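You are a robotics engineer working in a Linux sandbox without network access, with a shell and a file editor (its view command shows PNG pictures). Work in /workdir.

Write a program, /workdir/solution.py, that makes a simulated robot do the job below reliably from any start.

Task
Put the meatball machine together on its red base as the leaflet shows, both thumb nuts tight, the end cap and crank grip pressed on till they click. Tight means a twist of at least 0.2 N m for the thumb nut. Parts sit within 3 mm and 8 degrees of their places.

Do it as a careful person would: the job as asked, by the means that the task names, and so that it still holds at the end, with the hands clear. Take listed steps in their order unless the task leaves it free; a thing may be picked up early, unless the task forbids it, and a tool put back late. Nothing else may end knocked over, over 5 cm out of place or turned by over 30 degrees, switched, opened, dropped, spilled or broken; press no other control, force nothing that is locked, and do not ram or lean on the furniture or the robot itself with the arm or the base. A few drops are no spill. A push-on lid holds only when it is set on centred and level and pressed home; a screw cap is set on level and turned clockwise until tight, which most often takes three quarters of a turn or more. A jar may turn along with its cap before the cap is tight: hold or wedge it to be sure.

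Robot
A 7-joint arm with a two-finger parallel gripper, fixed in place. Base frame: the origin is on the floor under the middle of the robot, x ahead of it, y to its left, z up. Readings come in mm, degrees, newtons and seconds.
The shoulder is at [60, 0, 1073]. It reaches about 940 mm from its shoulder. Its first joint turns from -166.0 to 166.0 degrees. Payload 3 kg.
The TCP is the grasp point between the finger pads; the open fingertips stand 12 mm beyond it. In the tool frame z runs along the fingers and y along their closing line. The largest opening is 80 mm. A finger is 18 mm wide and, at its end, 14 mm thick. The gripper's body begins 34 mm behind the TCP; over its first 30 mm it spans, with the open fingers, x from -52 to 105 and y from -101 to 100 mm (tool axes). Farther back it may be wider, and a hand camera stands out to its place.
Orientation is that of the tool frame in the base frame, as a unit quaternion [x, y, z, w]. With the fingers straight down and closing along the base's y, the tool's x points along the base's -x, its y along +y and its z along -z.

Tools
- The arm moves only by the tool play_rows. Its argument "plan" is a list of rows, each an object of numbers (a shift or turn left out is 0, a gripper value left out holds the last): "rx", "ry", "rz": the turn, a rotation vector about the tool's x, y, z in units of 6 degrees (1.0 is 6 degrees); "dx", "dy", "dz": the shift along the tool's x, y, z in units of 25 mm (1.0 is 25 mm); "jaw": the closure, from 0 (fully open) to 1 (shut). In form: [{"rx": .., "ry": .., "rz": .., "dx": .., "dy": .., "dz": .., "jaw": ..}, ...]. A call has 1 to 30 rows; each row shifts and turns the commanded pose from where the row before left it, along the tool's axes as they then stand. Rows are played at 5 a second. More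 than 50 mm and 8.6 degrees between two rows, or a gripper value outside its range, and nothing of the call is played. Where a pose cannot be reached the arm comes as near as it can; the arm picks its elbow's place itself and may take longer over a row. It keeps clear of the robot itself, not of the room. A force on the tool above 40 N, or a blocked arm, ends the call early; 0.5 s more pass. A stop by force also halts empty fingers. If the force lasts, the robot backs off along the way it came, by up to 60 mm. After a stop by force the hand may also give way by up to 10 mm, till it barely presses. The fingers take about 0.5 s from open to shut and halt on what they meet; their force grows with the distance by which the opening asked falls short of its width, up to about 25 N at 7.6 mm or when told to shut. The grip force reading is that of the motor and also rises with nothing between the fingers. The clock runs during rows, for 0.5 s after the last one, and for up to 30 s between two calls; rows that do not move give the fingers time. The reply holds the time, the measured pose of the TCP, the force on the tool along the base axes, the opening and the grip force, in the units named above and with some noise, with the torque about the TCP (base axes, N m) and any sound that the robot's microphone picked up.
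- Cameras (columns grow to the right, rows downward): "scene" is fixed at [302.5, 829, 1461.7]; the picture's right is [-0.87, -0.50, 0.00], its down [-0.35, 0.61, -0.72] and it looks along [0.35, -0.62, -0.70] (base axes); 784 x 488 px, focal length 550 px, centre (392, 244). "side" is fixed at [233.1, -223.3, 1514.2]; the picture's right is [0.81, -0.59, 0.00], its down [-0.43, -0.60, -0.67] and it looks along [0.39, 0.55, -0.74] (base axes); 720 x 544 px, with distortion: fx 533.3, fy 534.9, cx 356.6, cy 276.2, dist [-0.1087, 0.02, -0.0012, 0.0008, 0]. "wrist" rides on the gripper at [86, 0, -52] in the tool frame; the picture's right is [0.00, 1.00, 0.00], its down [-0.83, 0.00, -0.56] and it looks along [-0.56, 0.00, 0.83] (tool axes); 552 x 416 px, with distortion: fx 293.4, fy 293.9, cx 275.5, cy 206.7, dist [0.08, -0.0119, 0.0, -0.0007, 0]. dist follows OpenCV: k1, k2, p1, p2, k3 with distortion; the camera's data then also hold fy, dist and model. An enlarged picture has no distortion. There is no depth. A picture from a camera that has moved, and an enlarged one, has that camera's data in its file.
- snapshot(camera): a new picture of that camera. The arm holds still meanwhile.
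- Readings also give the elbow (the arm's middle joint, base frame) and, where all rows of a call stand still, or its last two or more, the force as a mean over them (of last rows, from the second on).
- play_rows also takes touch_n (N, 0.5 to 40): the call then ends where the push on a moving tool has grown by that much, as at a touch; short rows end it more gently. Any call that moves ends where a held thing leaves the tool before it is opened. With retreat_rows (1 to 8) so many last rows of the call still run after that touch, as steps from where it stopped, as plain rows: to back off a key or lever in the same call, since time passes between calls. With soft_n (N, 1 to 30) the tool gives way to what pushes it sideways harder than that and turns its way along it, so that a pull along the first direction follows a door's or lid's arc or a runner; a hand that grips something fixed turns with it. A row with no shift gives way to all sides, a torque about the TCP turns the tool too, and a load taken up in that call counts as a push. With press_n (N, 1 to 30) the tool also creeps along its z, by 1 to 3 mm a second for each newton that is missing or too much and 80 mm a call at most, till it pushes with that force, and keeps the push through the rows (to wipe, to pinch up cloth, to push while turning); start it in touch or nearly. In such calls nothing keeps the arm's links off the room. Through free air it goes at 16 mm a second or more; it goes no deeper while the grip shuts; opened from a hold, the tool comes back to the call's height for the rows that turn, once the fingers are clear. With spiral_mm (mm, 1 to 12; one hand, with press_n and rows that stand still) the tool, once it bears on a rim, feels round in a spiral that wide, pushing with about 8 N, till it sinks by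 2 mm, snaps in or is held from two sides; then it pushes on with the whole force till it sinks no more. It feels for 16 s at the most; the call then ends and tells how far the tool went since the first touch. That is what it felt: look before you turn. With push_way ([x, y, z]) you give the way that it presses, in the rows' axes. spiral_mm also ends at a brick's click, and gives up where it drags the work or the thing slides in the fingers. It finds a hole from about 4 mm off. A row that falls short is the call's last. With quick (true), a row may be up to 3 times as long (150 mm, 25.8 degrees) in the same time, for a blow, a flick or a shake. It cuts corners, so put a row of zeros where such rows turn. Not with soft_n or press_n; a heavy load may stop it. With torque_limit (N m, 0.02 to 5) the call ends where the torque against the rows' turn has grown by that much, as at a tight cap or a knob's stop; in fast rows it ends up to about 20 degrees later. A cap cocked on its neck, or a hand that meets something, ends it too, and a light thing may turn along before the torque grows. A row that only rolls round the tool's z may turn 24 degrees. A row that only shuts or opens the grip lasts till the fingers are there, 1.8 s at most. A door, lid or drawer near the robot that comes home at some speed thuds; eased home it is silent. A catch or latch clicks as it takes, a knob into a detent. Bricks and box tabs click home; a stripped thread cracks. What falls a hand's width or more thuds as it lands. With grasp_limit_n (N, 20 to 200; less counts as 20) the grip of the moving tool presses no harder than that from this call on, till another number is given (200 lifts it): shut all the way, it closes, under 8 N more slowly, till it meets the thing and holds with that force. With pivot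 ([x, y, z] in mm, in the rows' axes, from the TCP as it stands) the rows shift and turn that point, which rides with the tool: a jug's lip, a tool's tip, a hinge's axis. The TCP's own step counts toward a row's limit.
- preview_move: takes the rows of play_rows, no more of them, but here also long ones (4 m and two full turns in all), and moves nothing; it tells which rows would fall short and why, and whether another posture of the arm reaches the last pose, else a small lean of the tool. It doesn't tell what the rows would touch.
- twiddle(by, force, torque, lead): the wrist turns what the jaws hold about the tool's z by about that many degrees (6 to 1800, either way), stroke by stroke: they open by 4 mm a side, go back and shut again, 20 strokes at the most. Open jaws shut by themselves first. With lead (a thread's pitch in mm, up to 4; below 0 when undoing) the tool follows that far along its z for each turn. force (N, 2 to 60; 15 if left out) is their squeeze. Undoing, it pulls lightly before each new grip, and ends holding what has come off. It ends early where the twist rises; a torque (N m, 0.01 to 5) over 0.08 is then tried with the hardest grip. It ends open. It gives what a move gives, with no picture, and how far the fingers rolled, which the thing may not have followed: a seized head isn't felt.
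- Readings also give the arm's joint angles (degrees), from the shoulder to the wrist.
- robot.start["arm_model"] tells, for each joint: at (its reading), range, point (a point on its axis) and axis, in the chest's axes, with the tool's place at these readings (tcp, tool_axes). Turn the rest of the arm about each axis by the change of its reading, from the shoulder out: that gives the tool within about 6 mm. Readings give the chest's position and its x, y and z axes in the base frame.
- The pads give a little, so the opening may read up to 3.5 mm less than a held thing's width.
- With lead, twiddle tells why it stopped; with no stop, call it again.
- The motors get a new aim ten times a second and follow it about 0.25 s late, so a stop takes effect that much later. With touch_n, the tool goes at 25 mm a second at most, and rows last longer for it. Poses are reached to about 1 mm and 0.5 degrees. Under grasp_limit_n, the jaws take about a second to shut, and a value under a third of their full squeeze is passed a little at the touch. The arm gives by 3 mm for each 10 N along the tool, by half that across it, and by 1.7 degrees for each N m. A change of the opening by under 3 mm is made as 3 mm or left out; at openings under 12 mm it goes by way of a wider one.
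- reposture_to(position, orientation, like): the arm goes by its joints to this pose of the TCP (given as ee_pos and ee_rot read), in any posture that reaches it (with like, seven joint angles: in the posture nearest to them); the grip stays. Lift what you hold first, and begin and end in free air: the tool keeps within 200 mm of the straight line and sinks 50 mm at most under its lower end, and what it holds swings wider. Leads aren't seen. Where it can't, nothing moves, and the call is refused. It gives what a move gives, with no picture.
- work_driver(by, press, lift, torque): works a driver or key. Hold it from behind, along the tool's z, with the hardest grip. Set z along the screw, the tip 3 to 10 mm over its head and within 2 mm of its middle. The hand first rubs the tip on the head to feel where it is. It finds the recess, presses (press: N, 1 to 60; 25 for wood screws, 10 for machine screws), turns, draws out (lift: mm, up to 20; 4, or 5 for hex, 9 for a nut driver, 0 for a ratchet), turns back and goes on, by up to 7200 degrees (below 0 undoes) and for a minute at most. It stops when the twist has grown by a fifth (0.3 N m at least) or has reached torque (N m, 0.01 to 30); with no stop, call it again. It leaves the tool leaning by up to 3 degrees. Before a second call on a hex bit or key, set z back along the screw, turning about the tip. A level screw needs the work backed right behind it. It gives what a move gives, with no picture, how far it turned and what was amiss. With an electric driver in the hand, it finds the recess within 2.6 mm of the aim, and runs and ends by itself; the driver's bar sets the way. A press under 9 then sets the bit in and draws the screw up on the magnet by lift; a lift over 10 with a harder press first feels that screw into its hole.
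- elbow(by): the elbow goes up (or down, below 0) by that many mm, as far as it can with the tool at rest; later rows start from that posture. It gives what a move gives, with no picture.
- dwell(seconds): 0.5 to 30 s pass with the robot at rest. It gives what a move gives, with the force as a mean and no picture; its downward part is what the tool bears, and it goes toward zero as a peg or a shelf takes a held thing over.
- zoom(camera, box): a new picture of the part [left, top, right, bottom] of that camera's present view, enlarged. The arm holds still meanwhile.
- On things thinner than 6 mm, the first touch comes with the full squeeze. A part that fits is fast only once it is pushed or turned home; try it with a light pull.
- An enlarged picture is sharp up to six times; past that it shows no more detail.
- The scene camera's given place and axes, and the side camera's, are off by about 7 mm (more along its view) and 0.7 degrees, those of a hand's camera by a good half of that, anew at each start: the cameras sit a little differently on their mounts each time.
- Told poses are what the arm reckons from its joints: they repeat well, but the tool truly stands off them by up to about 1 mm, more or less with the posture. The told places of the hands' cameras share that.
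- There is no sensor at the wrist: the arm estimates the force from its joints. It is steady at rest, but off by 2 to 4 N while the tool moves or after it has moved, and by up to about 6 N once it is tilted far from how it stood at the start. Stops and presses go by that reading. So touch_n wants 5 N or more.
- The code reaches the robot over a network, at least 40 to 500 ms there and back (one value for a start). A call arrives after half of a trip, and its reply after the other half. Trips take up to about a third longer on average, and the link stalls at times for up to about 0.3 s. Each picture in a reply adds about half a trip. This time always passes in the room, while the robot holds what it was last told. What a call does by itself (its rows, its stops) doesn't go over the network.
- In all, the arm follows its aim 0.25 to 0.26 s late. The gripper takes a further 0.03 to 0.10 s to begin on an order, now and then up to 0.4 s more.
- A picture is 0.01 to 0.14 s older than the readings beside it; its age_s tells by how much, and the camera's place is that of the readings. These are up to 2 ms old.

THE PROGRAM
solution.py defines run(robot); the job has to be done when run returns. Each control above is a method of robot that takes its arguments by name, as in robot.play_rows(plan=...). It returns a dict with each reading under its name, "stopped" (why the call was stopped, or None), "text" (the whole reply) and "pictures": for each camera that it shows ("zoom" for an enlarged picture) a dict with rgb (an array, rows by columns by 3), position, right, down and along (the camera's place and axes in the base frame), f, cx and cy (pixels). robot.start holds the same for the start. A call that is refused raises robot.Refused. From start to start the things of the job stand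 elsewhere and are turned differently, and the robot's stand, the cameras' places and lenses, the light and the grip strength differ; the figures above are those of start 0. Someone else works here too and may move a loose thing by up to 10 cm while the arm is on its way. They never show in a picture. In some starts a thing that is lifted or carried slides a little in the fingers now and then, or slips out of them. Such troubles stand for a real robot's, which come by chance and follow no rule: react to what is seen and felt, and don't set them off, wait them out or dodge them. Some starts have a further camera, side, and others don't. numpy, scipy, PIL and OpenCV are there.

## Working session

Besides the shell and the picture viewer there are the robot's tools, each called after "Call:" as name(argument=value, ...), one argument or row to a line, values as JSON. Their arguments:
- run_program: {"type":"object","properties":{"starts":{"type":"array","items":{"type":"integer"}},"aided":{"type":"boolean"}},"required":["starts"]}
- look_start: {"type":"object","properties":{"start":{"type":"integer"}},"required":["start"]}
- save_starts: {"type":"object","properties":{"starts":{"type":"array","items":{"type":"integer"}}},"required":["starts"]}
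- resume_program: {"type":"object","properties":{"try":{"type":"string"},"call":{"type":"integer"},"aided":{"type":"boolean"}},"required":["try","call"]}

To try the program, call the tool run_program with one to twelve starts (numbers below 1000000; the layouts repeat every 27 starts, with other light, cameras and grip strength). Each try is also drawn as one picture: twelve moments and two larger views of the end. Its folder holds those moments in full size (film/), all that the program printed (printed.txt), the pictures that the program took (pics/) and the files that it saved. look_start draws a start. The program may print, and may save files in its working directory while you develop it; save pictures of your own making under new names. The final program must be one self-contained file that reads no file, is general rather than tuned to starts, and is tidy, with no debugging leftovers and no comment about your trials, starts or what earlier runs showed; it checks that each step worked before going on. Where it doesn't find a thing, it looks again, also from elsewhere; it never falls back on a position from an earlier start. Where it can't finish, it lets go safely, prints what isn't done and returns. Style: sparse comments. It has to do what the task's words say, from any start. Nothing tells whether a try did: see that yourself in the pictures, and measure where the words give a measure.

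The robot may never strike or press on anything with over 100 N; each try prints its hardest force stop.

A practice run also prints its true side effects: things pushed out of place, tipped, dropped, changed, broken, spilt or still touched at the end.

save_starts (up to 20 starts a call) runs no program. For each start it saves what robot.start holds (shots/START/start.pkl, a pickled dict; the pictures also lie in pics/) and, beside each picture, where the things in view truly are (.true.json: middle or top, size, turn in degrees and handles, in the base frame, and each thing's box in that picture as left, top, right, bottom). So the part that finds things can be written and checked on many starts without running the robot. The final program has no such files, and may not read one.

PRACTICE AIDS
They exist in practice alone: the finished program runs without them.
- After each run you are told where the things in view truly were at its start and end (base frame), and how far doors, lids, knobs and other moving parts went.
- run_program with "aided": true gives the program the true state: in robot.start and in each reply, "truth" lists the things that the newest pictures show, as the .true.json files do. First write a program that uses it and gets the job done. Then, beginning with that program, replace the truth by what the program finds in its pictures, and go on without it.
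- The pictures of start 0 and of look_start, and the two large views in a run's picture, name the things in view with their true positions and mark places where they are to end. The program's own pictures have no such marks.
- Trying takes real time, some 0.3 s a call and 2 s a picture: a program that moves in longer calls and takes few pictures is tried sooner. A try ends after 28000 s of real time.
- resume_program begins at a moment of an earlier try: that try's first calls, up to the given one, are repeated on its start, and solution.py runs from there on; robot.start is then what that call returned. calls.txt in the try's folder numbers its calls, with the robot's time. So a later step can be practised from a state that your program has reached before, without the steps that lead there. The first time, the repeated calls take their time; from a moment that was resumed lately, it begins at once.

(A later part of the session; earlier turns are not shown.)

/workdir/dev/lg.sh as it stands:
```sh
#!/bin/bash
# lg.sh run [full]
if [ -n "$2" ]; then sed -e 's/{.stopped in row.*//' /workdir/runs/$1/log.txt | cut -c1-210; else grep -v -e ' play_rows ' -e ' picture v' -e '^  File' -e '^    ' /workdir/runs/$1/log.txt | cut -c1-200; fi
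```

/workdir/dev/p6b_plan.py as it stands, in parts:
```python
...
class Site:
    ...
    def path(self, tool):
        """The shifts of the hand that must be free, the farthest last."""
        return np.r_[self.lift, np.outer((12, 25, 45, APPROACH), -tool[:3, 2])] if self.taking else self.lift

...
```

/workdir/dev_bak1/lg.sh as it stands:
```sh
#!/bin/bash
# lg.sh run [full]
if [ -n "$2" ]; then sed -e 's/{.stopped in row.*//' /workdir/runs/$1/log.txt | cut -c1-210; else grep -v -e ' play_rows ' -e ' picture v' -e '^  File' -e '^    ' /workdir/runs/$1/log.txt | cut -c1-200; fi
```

```bash
cd /workdir; cat dev/p4a_base.py dev/p4b_fit.py dev/p4c_search.py
```

```text
def tints(rgb):
    """How red, how brassy and how blue each pixel is."""
    r, g, b = np.moveaxis(np.log(rgb.astype(np.float32) + 6), -1, 0)
    return r - np.maximum(g, b), np.minimum(r, g) - b, b - r


def find_base(views):
    """A rough pose of the red base, from where the pictures show it and the blue board around it."""
    cell = 5
    x, y = np.meshgrid(np.arange(-700, 1300, cell), np.arange(-1200, 1200, cell))
    grid = np.dstack([x, y, np.full(x.shape, BOARD_HEIGHT + 8)])
    red, blue = np.zeros((2, *x.shape), np.float32)
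    for view in views:
        uv, depth = view.project(grid)
        redness, _, blueness = tints(cv2.remap(view.rgb, uv.astype(np.float32), None, cv2.INTER_LINEAR))
        seen = view.inside(uv) & (depth > 50)
        red += seen * (redness > 0.5)
        blue += seen * (blueness > 0.33)
    red, blue = np.sqrt(red), np.sqrt(blue)
    patch = np.dstack(np.meshgrid(*[np.arange(-430, 431, cell)] * 2, [0]))
    best = (0, None)
    for yaw in range(0, 360, 3):
        pose = turn(EZ, yaw)
        p = apply(inv(pose), patch)
        plinth, board = (np.all((p > s.lo)[..., :2] & (p < s.hi)[..., :2], -1).astype(np.float32) for s in (BASE, BOARD))
        score = (np.maximum(cv2.filter2D(red - blue, -1, plinth / plinth.sum()), 0)
                 * cv2.filter2D(blue, -1, board / board.sum()) * (grid @ pose[:3, 1] > 0))
        at = np.unravel_index(score.argmax(), score.shape)
        if score[at] > best[0]:
            best = score[at], shift(x[at], y[at], BOARD_HEIGHT) @ pose
    return best[1] if best[0] > 0.2 else None


def agreement(rows, moved, slack):
    """How well each edge point agrees with each of its matches, once it has moved so far along its way."""
    return rows[:, 11:15] / (1 + ((rows[:, 7:11] - moved[..., None]) / slack) ** 2) ** 2


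def descend(rows, jac, prior, state, step, slacks):
    """Robust least squares for a step in the state, with the matches chosen anew in each round."""
    for slack in slacks:
        agree = agreement(rows, jac @ step, slack)
        pick = np.arange(len(rows)), agree.argmax(1)
        weight = agree[pick] * rows[:, 6] / (0.3 + 2 * slack ** 2)
        step = np.linalg.solve(np.diag(prior) + jac.T @ (jac * weight[:, None]),
                               jac.T @ (weight * rows[:, 7:11][pick]) - prior * state)
    return step


def sweep(rows, ways, spread, slack):
    """The shift within twice the spread with which most edges agree."""
    keep = slice(None, None, len(rows) // 500 + 1)
    counts = np.minimum(2 * np.array(spread) // slack, 7).astype(int)
    shifts = np.array(list(itertools.product(*(np.arange(-n, n + 1) * 2 * s / max(n, 1) for n, s in zip(counts, spread)))))
    score = agreement(rows[keep].astype(np.float32), (shifts @ ways[keep].T).astype(np.float32), slack).max(2) @ rows[keep, 6]
    return shifts[np.argmax(score * (1 - 0.02 * np.sum((shifts / spread) ** 2, 1)))]


def fit(items, views, spread, blockers=(), axes=None, play=0.5, fine=0.35):
    """The move that lays the edges of some shapes, as one body, on those in the pictures.

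    spread is the expected error, in degrees about and mm along the axes; each view may be off by play mm."""
    axes = items[0][1] @ shift(items[0][0].middle) if axes is None else axes
    prior = 1 / np.r_[np.radians(spread[:3]), spread[3:], [play] * (3 * len(views))] ** 2
    state, move = np.zeros(len(prior)), np.eye(4)
    coarse = max(1.0, 0.35 * max(spread[3:]))
    passes = ((2.5 * max(1.5, *spread[3:]), coarse, 0.7 * coarse), (2.5 * coarse, coarse, 1.5 * fine), (5 * fine, 2 * fine, fine))
    for number, (reach, first, last) in enumerate(passes):
        found = [view.evidence([(shape, shift(off) @ move @ pose) for shape, pose in items], reach, blockers)
                 for view, off in zip(views, state[6:].reshape(-1, 3))]
        rows = np.concatenate(found)
        if len(rows) < 5:
            break
        ways, owner = rows[:, 3:6], np.repeat(np.eye(len(views)), [len(f) for f in found], 0)
        jac = np.c_[np.cross(rows[:, :3] - apply(move, axes[:3, 3]), ways) @ axes[:3, :3], ways @ axes[:3, :3],
                    (owner[:, :, None] * ways[:, None]).reshape(len(rows), -1)]
        step = np.zeros(len(prior))
        if number == 0:
            step[3:6] = sweep(rows, jac[:, 3:6], spread[3:], coarse)
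        state += descend(rows, jac, prior, state, step, np.geomspace(first, last, 8))
        move = axes @ shift(state[3:6]) @ spin(state[:3]) @ inv(axes)
    return move


def calibrate(items, views, mount):
    """Fits the poses of some shapes together with the camera's seat on the hand."""
    poses = [pose for _, pose in items]
    first_view = 6 + 6 * len(items)
    prior = 1 / np.r_[[0.01] * 3, [5] * 3, ([0.1] * 3 + [30] * 3) * len(items), [0.35] * (3 * len(views))] ** 2
    state = np.zeros(len(prior))
    for number, slack in enumerate((2, 1, 0.6, 0.4)):
        found, jacs = [], []
        for i, view in enumerate(views):
            off = shift(state[first_view + 3 * i:][:3])
            placed = [(shape, off @ pose) for (shape, _), pose in zip(items, poses)]
            move = np.eye(4)
            if number == 0:
                axes = frame(view.pose[:3, :3], poses[0][:3, 3])
                move = fit(placed, [view], (0.5, 0.5, 1, 5, 5, 2), axes=axes, fine=0.6)
            for k, (shape, pose) in enumerate(placed):
                rows = view.evidence([(shape, move @ pose)], 2.5 * slack, placed[:k] + placed[k + 1:])
                points, ways = rows[:, :3], rows[:, 3:6]
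                if number == 0:
                    rows[:, 11:15] = agreement(rows, np.zeros(1), 0.7)
                    rows[:, 7:11] += np.sum(ways * (points - apply(inv(move), points)), 1, keepdims=True)
                seen, jac = ways @ view.pose[:3, :3], np.zeros((len(rows), len(prior)))
                jac[:, :6] = -np.c_[np.cross(apply(inv(view.pose), points), seen), seen]
                jac[:, 6 + 6 * k:12 + 6 * k] = np.c_[np.cross(points - pose[:3, 3], ways), ways]
                jac[:, first_view + 3 * i:first_view + 3 * i + 3] = ways
                found.append(rows)
                jacs.append(jac)
        step = descend(np.concatenate(found), np.concatenate(jacs), prior, state, 0 * state,
                       np.geomspace(10 if number == 0 else slack, 0.6 * slack, 8))
        state += step
        mount.fix = mount.fix @ shift(step[3:6]) @ spin(step[:3])
        poses = [shift(d[3:]) @ about(pose[:3, 3], spin(d[:3])) @ pose
                 for pose, d in zip(poses, step[6:first_view].reshape(-1, 6))]
    return poses


def support(items, views, blockers=(), slack=1.0):
    """How much of some shapes' outline the pictures show: as a share, and the length in view in mm."""
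    shown = length = 0
    for view in views:
        rows = view.evidence(items, 2 * slack, blockers)
        if len(rows) > 3:
            step = descend(rows, rows[:, 3:6], np.full(3, 4.0), np.zeros(3), np.zeros(3), [slack] * 3)
            shown += agreement(rows, rows[:, 3:6] @ step, slack).max(1) @ rows[:, 6]
            length += rows[:, 6].sum()
    return shown / max(length, 1), length


# ---------------------------------------------------------------- finding loose parts

def has_colour(rgb, colour):
    red, brass, blue = tints(rgb)
    if colour == 'red':
        return red > 0.6
    if colour == 'brass':
        return (brass > 0.25) & (red < 0.6)
    plain = (red < 0.3) & (brass < 0.3) & (blue < 0.3)
    return plain & (rgb.max(-1) < 95) if colour == 'black' else plain


def colour_share(shape, pose, views, colour, blockers):
    shares = [np.ones(1, bool)]
    for view in views:
        eye, points = view.pose[:3, 3], shape.skin()[::len(shape.skin()) // 120 + 1]
        points = points[np.sum(shape.normals(points) * unit(apply(inv(pose), eye) - points), 1) > 0.4]
        points = apply(pose, points)
        for other, where in ((shape, pose), *blockers, *view.blockers):
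            points = points[~other.hides(apply(inv(where), points), apply(inv(where), eye))]
        uv = view.project(points)[0]
        u, v = np.round(uv[view.inside(uv)]).astype(int).T
        shares.append(has_colour(view.rgb[v, u], colour))
    return np.concatenate(shares).mean()


def quality(kind, pose, views, blockers):
    """How well the pictures bear out that a part is there; about 0.6 when it is, under 0.35 when it isn't."""
    shape = SHAPES[kind]
    share, length = support([(shape, pose)], views, blockers)
    tint = colour_share(shape, pose, views, COLOURS.get(kind, 'plain'), blockers)
    return share * min(1, tint / (0.15 if kind == 'barrel' else 0.4)) * length / (length + 0.3 * shape.reach)


def polish(kind, pose, views, blockers, spread=(8, 8, 8, 2, 2, 2), twins=False):
    """Fits a part, and with twins also the poses that look much like it. Returns the quality and the pose."""
    shape = SHAPES[kind]

    def fitted(start):
        pose = fit([(shape, start)], views, spread, blockers) @ start
        return quality(kind, pose, views, blockers), pose

    best = fitted(pose)
    if twins and best[0] > 0.25:
        turns = [turn(EX, 180)] * (kind not in REVERSIBLE) + [turn(axis, 12) for axis in (EX, EY, -EX, -EY)]
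        turns += [turn(EZ, roll) for roll in {'feed spindle': range(45, 360, 45), 'die plate': (30, 60)}.get(kind, ())]
        for twin in turns:
            other = fitted(best[1] @ about(shape.middle, twin))
            best = other if other[0] > best[0] + 0.005 else best
    return best


class Chart:
    """A view's edges by direction, blurred, and without those of the things that are known."""
    BINS, GRID, PAD = 12, 1.5, 90

    def __init__(self, view, distance):
        self.view = view
        self.scale = min(1, distance / view.focal[0] / self.GRID)
        gx, gy = view.slopes
        a, b = np.sum(gx * gx - gy * gy, 2), np.sum(2 * gx * gy, 2)
        power = np.hypot(a, b) + 1e-12
        clear = view.clearness(np.sqrt(power)) / power ** 2
        spread = cv2.getStructuringElement(cv2.MORPH_ELLIPSE, (2 * round(0.7 / self.scale) + 1,) * 2)
        maps = []
        for double in np.arange(self.BINS) * 2 * np.pi / self.BINS:
            along = np.maximum(a * math.cos(double) + b * math.sin(double), 0) ** 2 * clear
            small = cv2.resize(cv2.dilate(along, spread), None, fx=self.scale, fy=self.scale, interpolation=cv2.INTER_AREA)
            maps.append(cv2.GaussianBlur(small, (0, 0), 0.7))
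        maps = np.array(maps)
        maps = np.maximum(maps - 0.7 * cv2.GaussianBlur(maps.mean(0), (0, 0), 4), 0)
        self.maps = np.pad((maps * 255).astype(np.uint8), ((0, 0), (self.PAD,) * 2, (self.PAD,) * 2))
        self.open = np.pad(1 - cv2.resize(view.masked(), maps.shape[:0:-1], interpolation=cv2.INTER_NEAREST), self.PAD)
        self.maps *= self.open
        self.coloured = self.maps

    def favour(self, colour):
        """Weighs the edges by whether that colour lies next to them."""
        mask = has_colour(self.view.rgb, colour).astype(np.float32)
        if colour == 'plain':
            mask += 0.5 * (tints(self.view.rgb)[2] >= 0.3)
        mask = cv2.resize(mask, None, fx=self.scale, fy=self.scale, interpolation=cv2.INTER_AREA)
        self.coloured = (self.maps * np.pad(cv2.dilate(mask, np.ones((5, 5), np.uint8)), self.PAD)).astype(np.uint8)

    def pixels(self, points):
        return (self.view.project(points)[0] + 0.5) * self.scale - 0.5 + self.PAD

    def bins(self, along):
        return np.round(np.arctan2(along[..., 0], -along[..., 1]) / np.pi * self.BINS).astype(int) % self.BINS

    def cover(self, shape, pose, image):
        points = apply(pose, shape.skin())
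        points = points[self.view.project(points)[1] > 10]
        if len(points):
            size = 2 * math.ceil(1.5 * self.scale * self.view.focal[0] / self.view.project(points)[1].min()) + 1
            u, v = np.clip(np.round(self.pixels(points)).astype(int), 0, np.array(image.shape[::-1]) - 1).T
            mask = np.zeros_like(image)
            mask[v, u] = 1
            image[cv2.dilate(mask, np.ones((size, size), np.uint8)) > 0] = 0

    def explain(self, shape, pose, solid=True):
        """Takes a thing's edges out, and dims what else its picture covers."""
        if solid:
            bare = np.ones_like(self.open)
            self.cover(shape, pose, bare)
            self.maps[:, bare == 0] = self.maps[:, bare == 0] * 0.6
        _, uv, normals = self.view.outline(shape, pose, 1.5)
        for (u, v), k in zip(np.round(uv * self.scale).astype(int) + self.PAD, self.bins(normals[:, ::-1] * (1, -1))):
            self.maps[np.arange(k - 2, k + 3) % self.BINS, v - 2:v + 3, u - 2:u + 3] = 0

    def holds(self, places):
        middle = places.mean(0)
        u, v = np.round(self.pixels(middle)).astype(int)
        return (self.view.inside(self.view.project(middle)[0], 5 / self.scale) and self.open[v, u]
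                and self.patch(places)[2].max() < 2 * self.PAD)

    def patch(self, places):
        uv = np.round(self.pixels(places)).astype(int)
        return uv, uv.min(0), np.ptp(uv, axis=0) + 1

    def busy(self, places):
        _, (u, v), (w, h) = self.patch(places)
        return np.count_nonzero(self.coloured[:, v:v + h, u:u + w].max(0) > 90)

    def scores(self, shape, rests, places):
        """For each way of resting and each place, how much of the shape's outline is there."""
        middle = places.mean(0)
        eyes = unit(self.view.pose[:3, 3] - middle) @ rests[:, :3, :3]
        sketch = np.array([shape.sketch(eye) for eye in eyes]) @ rests[:, None, :3, :3].transpose(0, 1, 3, 2)
        points = sketch[:, 0] + rests[:, None, :3, 3] + middle
        at = self.pixels(points)
        bins = self.bins(self.pixels(points + 0.1 * sketch[:, 1]) - at)
        uv, corner, size = self.patch(places)
        windows = np.lib.stride_tricks.sliding_window_view(self.coloured, size[::-1], (1, 2))
        at = np.clip(np.round(at - self.pixels(middle) + corner).astype(int), 0, np.array(windows.shape[2:0:-1]) - 1)
        sums = np.array([windows[k, p[:, 1], p[:, 0]].sum(0, dtype=np.uint16).ravel() for k, p in zip(bins, at)])
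        return sums[:, (uv - corner) @ (1, size[0])] * np.float32(1 / 255 / at.shape[1])


@functools.cache
def rests_of(kind, usual):
    """Ways in which a part may lie, as poses with its middle over the origin and its lowest point at zero."""
    shape, (tilts, rolls) = SHAPES[kind], RESTS[kind][not usual]
    rests = []
    for tilt, roll in itertools.product(tilts, rolls):
        if tilt == 0 and roll and kind not in FLAT:
            continue
        count = shape.reach * (math.sin(math.radians(tilt)) if kind in ROUND else 1)
        for yaw in np.linspace(0, 360, max(1, round(count)), endpoint=False):
            pose = turn(EZ, yaw) @ turn(EY, tilt) @ turn(EX if kind in FLAT else EZ, roll) @ shift(-shape.middle)
            rests.append(shift(0, 0, -apply(pose, shape.skin())[:, 2].min()) @ pose)
    return np.array(rests)


def candidates(kind, rests, charts, cells, count):
    """The likeliest poses of a part in some cells, each given as the places in it."""
    found = []
    for chart in charts:
        chart.favour(COLOURS.get(kind, 'plain'))
    for places in cells:
        middle = places.mean(0)
        seeing = sorted((c for c in charts if c.holds(places)), key=lambda c: np.linalg.norm(c.view.pose[:3, 3] - middle))[:4]
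        if sum(c.busy(places) > 15 for c in seeing) < max(2, len(seeing) - 1):
            continue
        for stance in np.unique(np.round(rests[:, 2, 2])):
            some = rests[np.round(rests[:, 2, 2]) == stance]
            score = sum(c.scores(SHAPES[kind], some, places) for c in seeing) / (len(seeing) + 0.3)
            rest, place = np.unravel_index(score.argmax(), score.shape)
            found.append((score[rest, place], shift(places[place]) @ some[rest]))
    return sorted(found, key=lambda f: -f[0])[:count]


def seek(world, names, views, cells):
    """Looks for parts, the plainest to see first, and enters those that are found in the world."""
    middle = np.mean([c[0] for c in cells], 0)
    charts = [Chart(v, min(np.linalg.norm(v.pose[:3, 3] - middle), 1.2 * (v.pose[2, 3] - middle[2]))) for v in views]
    for chart in charts:
        chart.explain(BOARD, world.board, False)
        for shape, pose in world.things():
            chart.explain(shape, pose, shape is not HOLDERS)
    for usual, count, enough in ((True, 5, 0.45), (False, 8, 0.4), (False, 16, 0.33)):
        for name in sorted(names, key=lambda n: list(RESTS).index(kind_of(n))):
            if name in world.poses:
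                continue
            kind, things = kind_of(name), world.things()
            rests = rests_of(kind, True) if usual else np.concatenate([rests_of(kind, True), rests_of(kind, False)])
            starts = [pose for _, pose in candidates(kind, rests, charts, cells, count)]
            starts += [world.board @ shift(HOMES[kind]) @ turn(EZ, roll) for roll in RESTS[kind][0][1] if kind in HOMES]
            if world.fitted and name == world.due():
                starts.append(shift(STEPS[name].proud * EZ) @ world.seat(name))
            tried = [polish(kind, pose, views, things) for pose in starts]
            tried = [t for t in tried if world.has_room_for(SHAPES[kind], t[1])]
            if tried:
                worth, pose = polish(kind, max(tried, key=lambda t: t[0])[1], views, things, twins=True)
                if worth > enough and world.has_room_for(SHAPES[kind], pose):
                    upturned = kind in REVERSIBLE and pose[2, 2] < -0.2
                    world.poses[name] = pose @ about(SHAPES[kind].middle, turn(EX, 180 * upturned))
                    for chart in charts:
                        chart.explain(SHAPES[kind], pose, True)


def cells_over(ground, lo, hi, heights=range(-10, 15, 4), size=60):
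    block = np.array(list(itertools.product(*[np.arange(0, size, 2.5)] * 2, heights)))
    return [apply(ground, block + (x, y, 0)) for x in np.arange(lo[0], hi[0], size) for y in np.arange(lo[1], hi[1], size)]
```

```bash
cd /workdir; dev/lg.sh 019_start27 f | awk -F'[][ ]' '$2>=425' | grep -v -e '^  File' -e '^    ' -e 'crank True' | head -70
```

```text
[425 763s/1635]     play_rows 1 {} (66.4 -0.6 191.1 | -0.1 -0.2 yaw 121) F [ 1.  -1.5  2.1] Tz 0.01 w 25.2  
[426 764s/1647]     play_rows 12 {'torque_limit': 0.25} (66.3 -0.5 190.9 | 0.1 0.0 yaw 95) F [ 0.5 -0.7  1.2] Tz 0.14 w 24.7 stopped in row 3: the torque grew by the amount asked 
[427 766s/1670]     play_rows 7 {} (66.4 -0.3 190.9 | -0.1 -0.2 yaw 61) F [-0.7 -2.7  1.6] Tz 0.27 w 24.7  
[428 767s/1676]     play_rows 1 {} (66.4 -0.3 190.8 | -0.1 -0.2 yaw 60) F [ 0.2 -2.9  1.5] Tz 0.13 w 34.6  
[429 770s/1679]     play_rows 10 {'touch_n': 15} (66.4 -0.0 237.2 | -0.1 -0.2 yaw 60) F [ 0.4 -1.7  2.9] Tz -0.19 w 34.6  
[430 770s/1679]     picture v090 f 368
[430 770s/1680]   sight True 0.50/3654 moved [-0.   0.5 -0.4] total [-0.1 -0.2 -0.3] -0.0
[430 770s/1680]   INSPECT thumb nut 1 up -0.2 q 72 47 71 (66.0 0.1 175.5 | -0.4 -1.1 yaw 18) err [-0.6  0.7 -0.7] tilt 0 [([725.0, 144.0, 933.0], -134.0), ([633.0, -65.0, 757.0], 70.0)]
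[430 770s/1680] ADVANCE thumb nut 2 grip force 0.1
[430 770s/1680]   TAKE thumb nut 2 final cost 1.2 w 24.6 open 39 tau 0 (274.2 -91.7 0.3 | 2.4 -0.7 yaw 90) q [ -8.  24.   1. 122.   4.  34. -70.]
[431 772s/1682]     play_rows 1 {} (66.3 -0.7 237.3 | -0.1 -0.2 yaw 60) F [ 0.5 -1.7  2.8] Tz -0.19 w 38.5  
[432 774s/1684]     reposture_to 0 {} (66.9 -0.1 456.6 | -0.1 -0.3 yaw 60) F [ 0.3 -2.5  0.1] Tz 0.01 w 38.5  {'dq': np.float64(1.7), 'q': array([ -10.,   29.,   33.,   63.,  -15.,   93., -130.])}
[433 776s/1686]     reposture_to 0 {} (279.1 -92.9 102.7 | -2.6 0.8 yaw -30) F [-0.3 -1.2  3.1] Tz 0.1 w 38.5  {'dq': np.float64(1.4), 'q': array([-10.,  24.,   3., 122.,   3.,  34., -70.])}
[434 776s/1686]     picture v091 f 1119
[434 776s/1687]   resting 77 77 77 (274.3 -91.4 -1.1 | 0.0 0.1 yaw 90) err [-1.2  1.7 -1.3] tilt 0
[435 780s/1689]     play_rows 12 {'touch_n': 8} (274.8 -91.1 43.7 | -0.1 0.1 yaw -30) F [ 0.2 -2.4  1. ] Tz 0.05 w 38.5  
[436 780s/1690]     picture v092 f 821
[436 780s/1690]   resting 77 77 73 (273.9 -91.2 -1.5 | 0.0 0.1 yaw 90) err [-1.5  1.9 -1.8] tilt 0
[437 781s/1691]     play_rows 1 {'touch_n': 8} (274.3 -90.6 39.1 | -0.2 0.1 yaw -30) F [-2.  -1.2  2.2] Tz 0.03 w 38.5  
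[438 783s/1693]     play_rows 9 {'touch_n': 8} (274.4 -90.7 15.4 | -0.1 0.1 yaw -30) F [-1.1 -2.8  2.2] Tz -0.06 w 38.5  
[439 784s/1696]     play_rows 1 {} (274.0 -91.3 15.8 | 0.0 -0.2 yaw -30) F [-0.7 -1.4  2.4] Tz -0.02 w 24.7  
[440 787s/1702]     play_rows 10 {'touch_n': 15} (273.5 -90.8 65.0 | 0.0 -0.2 yaw -30) F [-0.4 -1.7  0.6] Tz 0.08 w 24.7  
[440 787s/1702]   grasped w 24.7 force 31.4
[441 787s/1702]     picture v093 f 628
[441 787s/1702]   hold q 78 78 moved [-0.5 -0.6 -0.6] rot [0.1 0.  0. ] (273.4 -90.1 48.1 | -0.1 0.1 yaw 90) err [-2.1  1.9 -1.2] tilt 0
[442 789s/1705]     reposture_to 0 {} (273.8 -90.8 194.4 | 0.0 -0.2 yaw -30) F [-1.3 -0.2 -0.3] Tz 0.07 w 24.7  {'dq': np.float64(0.3), 'q': array([ -8.,  14.,   1., 120.,  -1.,  46., -66.])}
[443 791s/1709]     reposture_to 0 {} (-66.6 -0.8 374.5 | -0.0 0.0 yaw -75) F [ 0.5 -2.6  1.8] Tz 0.02 w 24.7  {'dq': np.float64(1.7), 'q': array([22., 33.,  2., 64., -1., 83.,  8.])}
[444 793s/1711]     reposture_to 0 {} (-66.6 -0.0 244.8 | -0.1 0.1 yaw -75) F [ 0.2 -2.1  3.1] Tz -0.01 w 24.7  {'dq': np.float64(1.9), 'q': array([21., 35.,  2., 80., -1., 65.,  8.])}
[444 793s/1711]   brought, open 40 (-66.6 -0.0 244.8 | -0.1 0.1 yaw -75) q [21. 35.  2. 80. -1. 65.  8.]
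[445 793s/1712]     picture v094 f 386
[445 793s/1712]   hold q 76 76 moved [-0.3  0.2  0.5] rot [ 0.1  0.4 -0. ] (-66.5 0.8 227.5 | -0.3 0.2 yaw 45) err [-0.1  2.5 -1.8] tilt 0
[445 793s/1712]   sight True 0.67/2102 moved [ 0.4 -0.   0.1] total [ 0.3 -0.3 -0.2] -0.0
[445 793s/1712]   gates (-66.0 0.0 189.0 | -0.0 -0.0 yaw 45)
[446 794s/1714]     play_rows 1 {'touch_n': 8} (-66.0 -1.3 243.8 | -0.3 0.3 yaw -75) F [ 0.7 -3.1  1.7] Tz 0.04 w 24.7  
[447 796s/1717]     play_rows 7 {'touch_n': 8} (-66.3 -1.0 213.2 | -0.3 0.3 yaw -75) F [ 0.6 -1.1  1.4] Tz -0.05 w 24.7  
[448 796s/1718]     picture v095 f 499
[448 796s/1718]   hold q 76 76 moved [-0.4  0.2 -0.4] rot [ 0.  -0.6 -0. ] (-66.5 0.4 196.3 | 0.1 -0.5 yaw 45) err [-0.6  3.  -2. ] tilt 1
[448 796s/1718]   sight True 0.68/3113 moved [-0.1 -0.   0.1] total [ 0.2 -0.3 -0.1] -0.0
[448 796s/1718]   gates (-66.0 -0.0 189.0 | -0.0 -0.0 yaw 45)
[449 799s/1725]     play_rows 6 {'touch_n': 8} (-66.1 -0.4 203.6 | -0.1 0.1 yaw -75) F [ 0.6 -2.1  4.9] Tz -0.07 w 24.7  
[450 800s/1741]     play_rows 3 {'touch_n': 8} (-66.2 0.4 197.3 | -0.2 0.2 yaw -75) F [ 5.9 -0.2  1.9] Tz -0.07 w 24.7 stopped in row 3: TOUCH 
[450 800s/1741]   LOWER short -1.5 (-66.4 1.7 180.4 | 0.0 -0.4 yaw 45)
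[451 802s/1750]     play_rows 1 {} (-66.1 0.4 197.2 | -0.4 0.2 yaw -75) F [ 0.1 -1.5  2.1] Tz -0.08 w 39.5  
[452 804s/1753]     play_rows 10 {'touch_n': 8} (-66.3 -1.1 244.9 | -0.0 -0.2 yaw -75) F [-0.7 -3.2  0. ] Tz -0.06 w 39.5  
[453 804s/1753]     picture v096 f 411
[453 804s/1754]   sight True 0.67/1757 moved [ 0.1  0.2 -0.3] total [ 0.3 -0.1 -0.4] -0.0
[453 804s/1754]   INSPECT thumb nut 2 up 6.0 q 35 77 77 (-65.9 -0.1 181.7 | -0.3 1.1 yaw 45) err [-0.1  0.9 -0.7] tilt 0 [([725.0, 144.0, 933.0], -134.0), ([725.0, 276.0, 939.0], 28.0)]
[453 804s/1754] ADVANCE thumb nut 2 grip force 0.1
[454 806s/1756]     play_rows 1 {} (-66.3 -1.3 244.8 | -0.4 -0.5 yaw -75) F [-0.2 -1.1  1. ] Tz -0.02 w 33.5  
[455 809s/1759]     reposture_to 0 {} (-66.3 0.0 297.4 | 0.0 0.2 yaw -165) F [-0.8 -2.3  1.5] Tz 0.06 w 33.5  {'dq': np.float64(1.8), 'q': array([24., 33., -2., 75.,  1., 72., 97.])}
[456 810s/1760]     reposture_to 0 {} (-65.9 -0.3 238.0 | 0.0 0.2 yaw -165) F [-0.6 -1.8  2.7] Tz 0.17 w 33.5  {'dq': np.float64(1.8), 'q': array([24., 35., -2., 80.,  1., 64., 97.])}
[457 810s/1760]     picture v097 f 393
[457 810s/1761]   sight True 0.58/2754 moved [-0.1 -0.6  0.4] total [ 0.2 -0.7 -0.1] -0.0
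[457 810s/1761]   INSPECT thumb nut 2 up 5.9 q 32 70 71 (-66.1 0.1 181.6 | 1.3 0.7 yaw 45) err [-0.2  0.4 -0.4] tilt 0 [([725.0, 144.0, 933.0], -134.0), ([725.0, 276.0, 939.0], 28.0)]
[458 815s/1765]     play_rows 14 {'touch_n': 8} (-65.9 0.3 197.2 | 0.0 -0.0 yaw -165) F [ 0.1 -2.1  2.6] Tz 0.12 w 33.5  
[459 819s/1769]     play_rows 13 {} (-66.9 -0.4 198.7 | 0.1 -0.1 yaw 127) F [-1.  -1.7  1.9] Tz 0.0 w 33.5  
[460 820s/1782]     play_rows 1 {} (-66.2 0.1 197.7 | 0.1 -0.1 yaw 127) F [-3.2 -0.5  2.1] Tz 0.05 w 24.7  
[461 824s/1807]     play_rows 12 {'torque_limit': 0.25} (-66.5 -0.8 197.1 | 0.0 -0.0 yaw -155) F [-5.8 -2.6  1. ] Tz 0.02 w 24.7  
[462 825s/1815]     play_rows 1 {} (-66.4 -0.8 197.1 | 0.0 -0.0 yaw -155) F [-0.3 -0.5  1.1] Tz 0.01 w 33.8  
[463 826s/1816]     play_rows 1 {} (-65.6 0.3 197.1 | 0.0 -0.0 yaw -154) F [-1.2 -0.9  1.5] Tz 0.04 w 33.8  
[464 829s/1819]     play_rows 12 {} (-65.9 0.5 196.0 | 0.0 -0.2 yaw 128) F [ 1.3 -3.1  1.7] Tz -0.11 w 33.8  
[465 830s/1826]     play_rows 1 {} (-66.2 0.4 197.5 | -0.0 -0.1 yaw 128) F [-1.  -2.6  0.7] Tz -0.01 w 25.0  
[466 835s/1869]     play_rows 12 {'torque_limit': 0.25} (-66.3 -0.7 196.5 | 0.1 -0.3 yaw -155) F [-5.1 -3.4  1.7] Tz 0.15 w 25.0  
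[467 836s/1879]     play_rows 1 {} (-66.3 -0.7 196.6 | 0.1 -0.3 yaw -155) F [-0.3 -2.9  1.5] Tz 0.13 w 33.8  
[468 837s/1880]     play_rows 1 {} (-65.8 0.1 196.6 | 0.0 -0.3 yaw -155) F [ 0.9 -1.4  1.4] Tz 0.17 w 33.8  
[469 840s/1883]     play_rows 12 {} (-66.6 0.4 196.2 | -0.0 0.3 yaw 128) F [-1.  -1.3  3.2] Tz 0.07 w 33.8  
[470 841s/1889]     play_rows 1 {} (-66.4 0.4 196.1 | 0.0 0.2 yaw 128) F [-1.2 -0.6  3.2] Tz 0.1 w 25.2  
[471 844s/1919]     play_rows 12 {'torque_limit': 0.25} (-66.8 -0.7 195.3 | -0.1 -0.0 yaw -155) F [-2.2  0.1  2.5] Tz 0.0 w 25.2  
[472 846s/1924]     play_rows 1 {} (-66.0 0.1 196.2 | -0.1 -0.0 yaw -155) F [ 0.4 -1.5  1.5] Tz 0.06 w 34.1  
[473 847s/1925]     play_rows 1 {} (-65.9 0.1 195.2 | -0.1 -0.0 yaw -155) F [-0.5 -1.6  2.3] Tz 0.07 w 34.1  
```

```bash
cd /workdir; dev/lg.sh 019_start27 f | grep -v -e '^  File' -e '^    ' -e 'crank True' | sed -n '/ADVANCE end cap/,$p' | head -75
```

```text
[564 983s/2384] ADVANCE end cap grip force 0.0
[564 983s/2388]   TAKE end cap aside cost 6.9 w 16.0 open 30 tau 90 (256.5 -205.2 -0.9 | -83.8 -1.7 yaw -174) q [-11.  11.   5. 144.  11.  27. -18.]
[565 990s/2393]     play_rows 1 {} (2.7 -0.6 246.0 | 30.2 0.8 yaw -1) F [ 0.  -0.8  2.3] Tz 0.29 w 30.2  
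[566 991s/2395]     reposture_to 0 {} (23.3 -63.0 467.2 | 30.0 0.9 yaw -1) F [-1.1 -1.7  2.4] Tz 0.23 w 30.2  {'dq': np.float64(0.5), 'q': array([ 29.,  22.,  -3.,  68., -27., 101., -66.])}
[567 994s/2397]     reposture_to 0 {} (258.3 -205.0 94.0 | -6.0 -0.6 yaw -88) F [ 0.1 -1.2  1.6] Tz 0.16 w 30.2  {'dq': np.float64(1.3), 'q': array([-10.,  11.,   4., 144.,  12.,  27., -18.])}
[568 994s/2398]     picture v110 f 1490
[568 994s/2398]   resting 51 51 (256.2 -205.1 0.0 | -80.3 -2.3 yaw -175) err [-0.6  2.6  2.8] tilt 86
[569 998s/2400]     play_rows 12 {'touch_n': 8} (255.0 -205.1 39.4 | -9.7 -0.7 yaw -88) F [ 2.  -1.8  1. ] Tz 0.08 w 30.2  
[570 998s/2401]     picture v111 f 1025
[570 998s/2401]   resting 47 39 (256.2 -205.4 -0.3 | -79.7 -2.1 yaw -175) err [-0.6  2.3  2.6] tilt 86
[571 999s/2402]     play_rows 1 {'touch_n': 8} (254.3 -205.6 34.4 | -10.3 -0.7 yaw -88) F [ 0.6 -2.1  2.1] Tz -0.05 w 30.2  
[572 1001s/2404]     play_rows 8 {'touch_n': 8} (250.2 -205.3 11.0 | -10.3 -0.7 yaw -88) F [ 0.  -1.5  1.5] Tz 0.07 w 30.2  
[573 1002s/2405]     play_rows 1 {} (250.2 -205.4 11.0 | -10.3 -0.7 yaw -88) F [ 0.  -1.5  1.6] Tz 0.08 w 16.6  
[574 1005s/2409]     play_rows 11 {'touch_n': 15} (249.7 -205.7 60.8 | -10.3 -0.7 yaw -88) F [ 0.7 -1.   1.7] Tz 0.02 w 16.6  
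[574 1005s/2409]   grasped w 16.6 force 31.3
[575 1005s/2409]     picture v112 f 710
[575 1005s/2409]   hold q 43 52 moved [2.7 0.5 2.1] rot [0.3 0.8 0. ] (255.1 -208.2 48.2 | -79.7 -2.3 yaw -172) err [-0.8 -0.6  1. ] tilt 86
[576 1006s/2411]     reposture_to 0 {} (249.3 -206.4 119.9 | -10.3 -0.7 yaw -88) F [ 1.  -1.7  3. ] Tz -0.06 w 16.6  {'dq': np.float64(0.3), 'q': array([-14.,   7.,   7., 144.,  18.,  32., -24.])}
[577 1009s/2414]     reposture_to 0 {} (267.7 -107.4 79.1 | -1.0 -0.2 yaw -6) F [ 0.5 -1.8  1.6] Tz 0.22 w 16.6  {'dq': np.float64(1.2), 'q': array([ -8.,  25.,   2., 125.,   0.,  31., -90.])}
[577 1009s/2414]   brought, open 32 (267.7 -107.4 79.1 | -1.0 -0.2 yaw -6) q [ -8.  25.   2. 125.   0.  31. -90.]
[578 1009s/2415]     picture v113 f 701
[578 1009s/2415]   hold q 54 53 moved [-0.1 -0.6  0. ] rot [ 0.3 -0.1 -0.3] (270.9 -99.7 67.5 | -5.7 -84.2 yaw 132) err [0.7 0.1 1.2] tilt 87
[579 1012s/2418]     play_rows 11 {'touch_n': 8} (267.9 -108.0 28.0 | -0.6 -0.7 yaw -6) F [ 0.3 -1.   1.6] Tz 0.09 w 16.6  
[580 1014s/2425]     play_rows 5 {'touch_n': 8} (268.0 -108.0 21.2 | -0.6 -0.7 yaw -6) F [-2.5 -2.4  7.8] Tz 0.12 w 16.6  
[581 1015s/2432]     play_rows 1 {} (268.0 -108.0 21.1 | -0.6 -0.7 yaw -6) F [ 0.  -1.4  0.4] Tz 0.09 w 31.7  
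[582 1018s/2434]     play_rows 13 {'touch_n': 8} (268.7 -107.9 80.3 | -0.6 -0.7 yaw -6) F [-0.6 -1.6  1.3] Tz 0.09 w 31.7  
[583 1018s/2435]     picture v114 f 641
[583 1018s/2435]   resting 53 53 (271.4 -100.1 10.6 | -6.4 -82.0 yaw -94) err [0.1 0.9 3. ] tilt 90
[583 1018s/2435] ADVANCE end cap grip force 0.0
[583 1018s/2442]   TAKE end cap final cost 5.4 w 18.0 open 32 tau 60 (271.4 -100.1 10.6 | -6.4 -82.0 yaw -94) q [ -4.  18.  -2. 149.   1. -12.   0.]
[584 1026s/2450]     play_rows 1 {} (268.6 -107.9 80.4 | -0.6 -0.7 yaw -6) F [-0.5 -1.5  1.5] Tz 0.1 w 31.7  
[585 1030s/2453]     reposture_to 0 {} (264.9 -154.7 155.7 | 2.7 24.9 yaw -96) F [ 0.8 -0.2  1.8] Tz 0.03 w 31.7  {'dq': np.float64(6.1), 'q': array([  2.,   7.,  -7., 150.,   6.,  -2.,  -4.])}
[586 1031s/2454]     reposture_to 0 {} (265.0 -155.2 95.1 | 2.7 25.0 yaw -96) F [-0.2 -0.8  1. ] Tz -0.02 w 31.7  {'dq': np.float64(7.1), 'q': array([ -6.,  18.,   2., 149.,   8., -12.,  -6.])}
[587 1031s/2455]     picture v115 f 1608
[587 1031s/2455]   resting 47 47 (270.5 -100.7 7.2 | -8.0 -79.7 yaw -95) err [-1.1  0.3 -0.2] tilt 90
[588 1034s/2458]     play_rows 12 {'touch_n': 8} (265.9 -130.2 40.8 | 3.4 23.1 yaw -98) F [-0.5 -0.7  1.5] Tz -0.06 w 31.7  
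[589 1034s/2459]     picture v116 f 1241
[589 1034s/2459]   resting 44 40 (270.5 -100.7 7.0 | -8.4 -79.0 yaw -95) err [-1.   0.3 -0.3] tilt 90
[590 1035s/2460]     play_rows 1 {'touch_n': 8} (266.3 -128.0 37.2 | 3.8 22.7 yaw -98) F [0.  0.  1.3] Tz -0.25 w 31.7  
[591 1038s/2463]     play_rows 9 {'touch_n': 8} (268.1 -118.8 14.8 | 3.9 22.8 yaw -98) F [ 1.1 -1.4  0.7] Tz 0.03 w 31.7  
[592 1039s/2464]     play_rows 1 {} (268.1 -118.8 14.5 | 3.9 22.7 yaw -98) F [ 0.3 -0.9  0.6] Tz 0.04 w 15.3  
[593 1042s/2469]     play_rows 10 {'touch_n': 15} (268.6 -118.2 63.8 | 3.9 22.7 yaw -98) F [-0.9 -0.3  1.6] Tz -0.16 w 15.3  
[593 1042s/2469]   grasped w 15.3 force 31.0
[594 1042s/2470]     picture v117 f 832
[594 1042s/2470]   hold q 39 40 44 38 36 32 33 35 11 6 moved [-1.  -0.3 -0.1] rot [0.7 8.7 1. ] (271.9 -99.2 54.7 | -9.3 -71.7 yaw -96) err [ 0.2  0.9 -0.4] tilt 90
[595 1044s/2475]     reposture_to 0 {} (268.2 -118.0 284.1 | 4.0 22.7 yaw -98) F [-0.2 -1.4 -0.3] Tz 0.03 w 15.3  {'dq': np.float64(1.6), 'q': array([  5.,  -6., -11., 139.,  -7.,  24.,   8.])}
[596 1048s/2482]     reposture_to 0 {} (-3.7 -0.3 322.4 | 51.3 -0.8 yaw 1) F [ 0.6 -1.1  0.3] Tz 0.45 w 15.3  {'dq': np.float64(1.3), 'q': array([ 36.,  50., -10.,  50., -37., 106., -65.])}
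[597 1049s/2483]     reposture_to 0 {} (-4.2 -0.3 263.2 | 51.3 -0.5 yaw 1) F [ 0.5 -0.9  1.6] Tz 0.05 w 15.3  {'dq': np.float64(1.2), 'q': array([ 35.,  51.,  -9.,  56., -37., 100., -60.])}
[597 1049s/2483]   brought, open 31 (-4.2 -0.3 263.2 | 51.3 -0.5 yaw 1) q [ 35.  51.  -9.  56. -37. 100. -60.]
[598 1049s/2484]     picture v118 f 628
[598 1049s/2484]   hold q 35 46 moved [2.3 0.7 2. ] rot [-0.5 -0.4 -0.5] (2.3 -0.9 242.8 | 0.4 0.4 yaw 0) err [ 3.4 -1.  -0.4] tilt 92
[598 1049s/2484]   sight True 0.63/813 moved [-0.3 -0.1 -0.5] total [ 0.2 -0.1  0.2] -0.5
[598 1049s/2484]   gates (-1.0 0.1 213.8 | 0.0 0.0 yaw 0)
[599 1050s/2487]     play_rows 1 {'touch_n': 8} (-7.1 0.3 263.8 | 51.7 -0.2 yaw 1) F [ 0.8 -2.   2.6] Tz 0.02 w 15.3  
[600 1052s/2490]     play_rows 5 {'touch_n': 8} (-7.3 0.3 240.8 | 51.6 -0.3 yaw 1) F [-0.7 -1.1  2.6] Tz 0.29 w 15.3  
[601 1052s/2491]     picture v119 f 862
[601 1052s/2491]   hold q 29 40 33 39 36 36 37 35 35 26 moved [-1.4 -0.5 -2.3] rot [ 0.3 -1.1 -0.1] (-3.5 0.3 220.7 | 1.1 0.1 yaw 0) err [ 0.4  0.1 -1. ] tilt 91
[601 1052s/2492]   sight True 0.66/1243 moved [ 0.1 -0.1 -0.3] total [ 0.3 -0.1 -0. ] -0.6
[601 1052s/2492]   gates (-0.9 0.2 213.8 | 0.0 0.0 yaw 0)
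[602 1054s/2495]     play_rows 1 {'touch_n': 8} (-5.4 -0.2 240.8 | 52.9 -0.7 yaw 0) F [ 0.2 -1.3  2.7] Tz 0.18 w 15.3  
[603 1054s/2496]     picture v120 f 858
[603 1054s/2496]   hold q 32 41 39 37 38 32 33 32 43 25 moved [2.5 0.7 1.6] rot [-0.4  2.1 -0.2] (1.9 -1.0 221.8 | -2.2 0.4 yaw -0) err [ 3.4 -1.3  0.8] tilt 91
[603 1054s/2496]   sight True 0.72/846 moved [-0.  -0.2 -0.2] total [ 0.2 -0.3 -0.2] -0.9
[603 1054s/2497]   gates (-0.8 0.1 213.8 | 0.0 0.0 yaw 0)
[604 1056s/2499]     play_rows 1 {'touch_n': 8} (-7.0 0.6 240.2 | 50.8 -0.1 yaw 0) F [ 0.3 -2.3  2.8] Tz 0.37 w 15.3  
[605 1056s/2500]     picture v121 f 857
[605 1056s/2500]   hold q 29 44 30 40 37 36 38 35 37 26 moved [-1.6 -1.  -2.3] rot [ 1.1 -2.3  0.6] (-3.5 1.1 221.2 | 2.2 -1.1 yaw 1) err [0.6 0.6 1. ] tilt 91
[605 1056s/2501]   sight True 0.72/838 moved [-0.1 -0.1 -0. ] total [ 0.2 -0.3 -0.2] -1.2
[605 1056s/2501]   gates (-1.1 0.2 213.8 | 0.0 0.0 yaw 0)
[606 1059s/2505]     play_rows 2 {'touch_n': 8} (-5.4 -0.2 240.1 | 52.9 -1.2 yaw 1) F [-0.8 -2.2  0.2] Tz 0.47 w 15.3  
[607 1059s/2505]     picture v122 f 845
[607 1059s/2505]   hold q 36 37 37 37 39 32 35 33 39 25 moved [-0.3 -0.1 -0.3] rot [ 0. -1.  0.] (-1.7 0.0 221.2 | 1.1 -0.0 yaw 0) err [0.2 0.6 1. ] tilt 92
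[608 1061s/2517]     play_rows 6 {'touch_n': 8} (-5.4 -0.1 234.3 | 53.6 -0.9 yaw 1) F [ 0.1 -1.5  2.5] Tz 0.41 w 15.3 stopped in row 6: TOUCH 
[608 1061s/2517]   LOWER short 9.4 (-1.5 0.2 215.4 | 0.4 -0.3 yaw 0)
[609 1066s/2575]     play_rows 21 {'press_n': 8, 'push_way': [-0.804557265480625, -0.01634284147723908, 0.5936501647391239]} (-5.3 0.1 234.2 | 53.9 -1.3 yaw 1) F [-1.5 -1.1 11.4] Tz 0.38 w 15.3  
```

```bash
cd /workdir; cat dev/mont.py; cd runs/019_start27; python3 -c "
import sys; sys.path.insert(0,'/workdir/dev')
import cv2,numpy as np
ims=[cv2.resize(cv2.imread('v%03d.jpg'%n),(460,346)) for n in (110,111,112,114,115,116,117,118,119)]
cv2.imwrite('/tmp/m.png',np.vstack([np.hstack(ims[i:i+3]) for i in (0,3,6)]))"
```

```text
import sys,pickle,numpy as np
from PIL import Image
def load(f):
    if f.endswith('.pkl'): return pickle.load(open(f,'rb'))['rgb']
    return np.array(Image.open(f).convert('RGB'))
def mont(ims,cols,out,scale=1):
    h=max(i.shape[0] for i in ims); w=max(i.shape[1] for i in ims)
    rows=(len(ims)+cols-1)//cols
    W=Image.new('RGB',(w*cols,h*rows))
    for k,im in enumerate(ims): W.paste(Image.fromarray(im),((k%cols)*w,(k//cols)*h))
    if scale!=1: W=W.resize((int(W.width*scale),int(W.height*scale)),Image.LANCZOS)
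    W.save(out)
if __name__=='__main__':
    mont([load(f) for f in sys.argv[3:]],int(sys.argv[2]),sys.argv[1])
```

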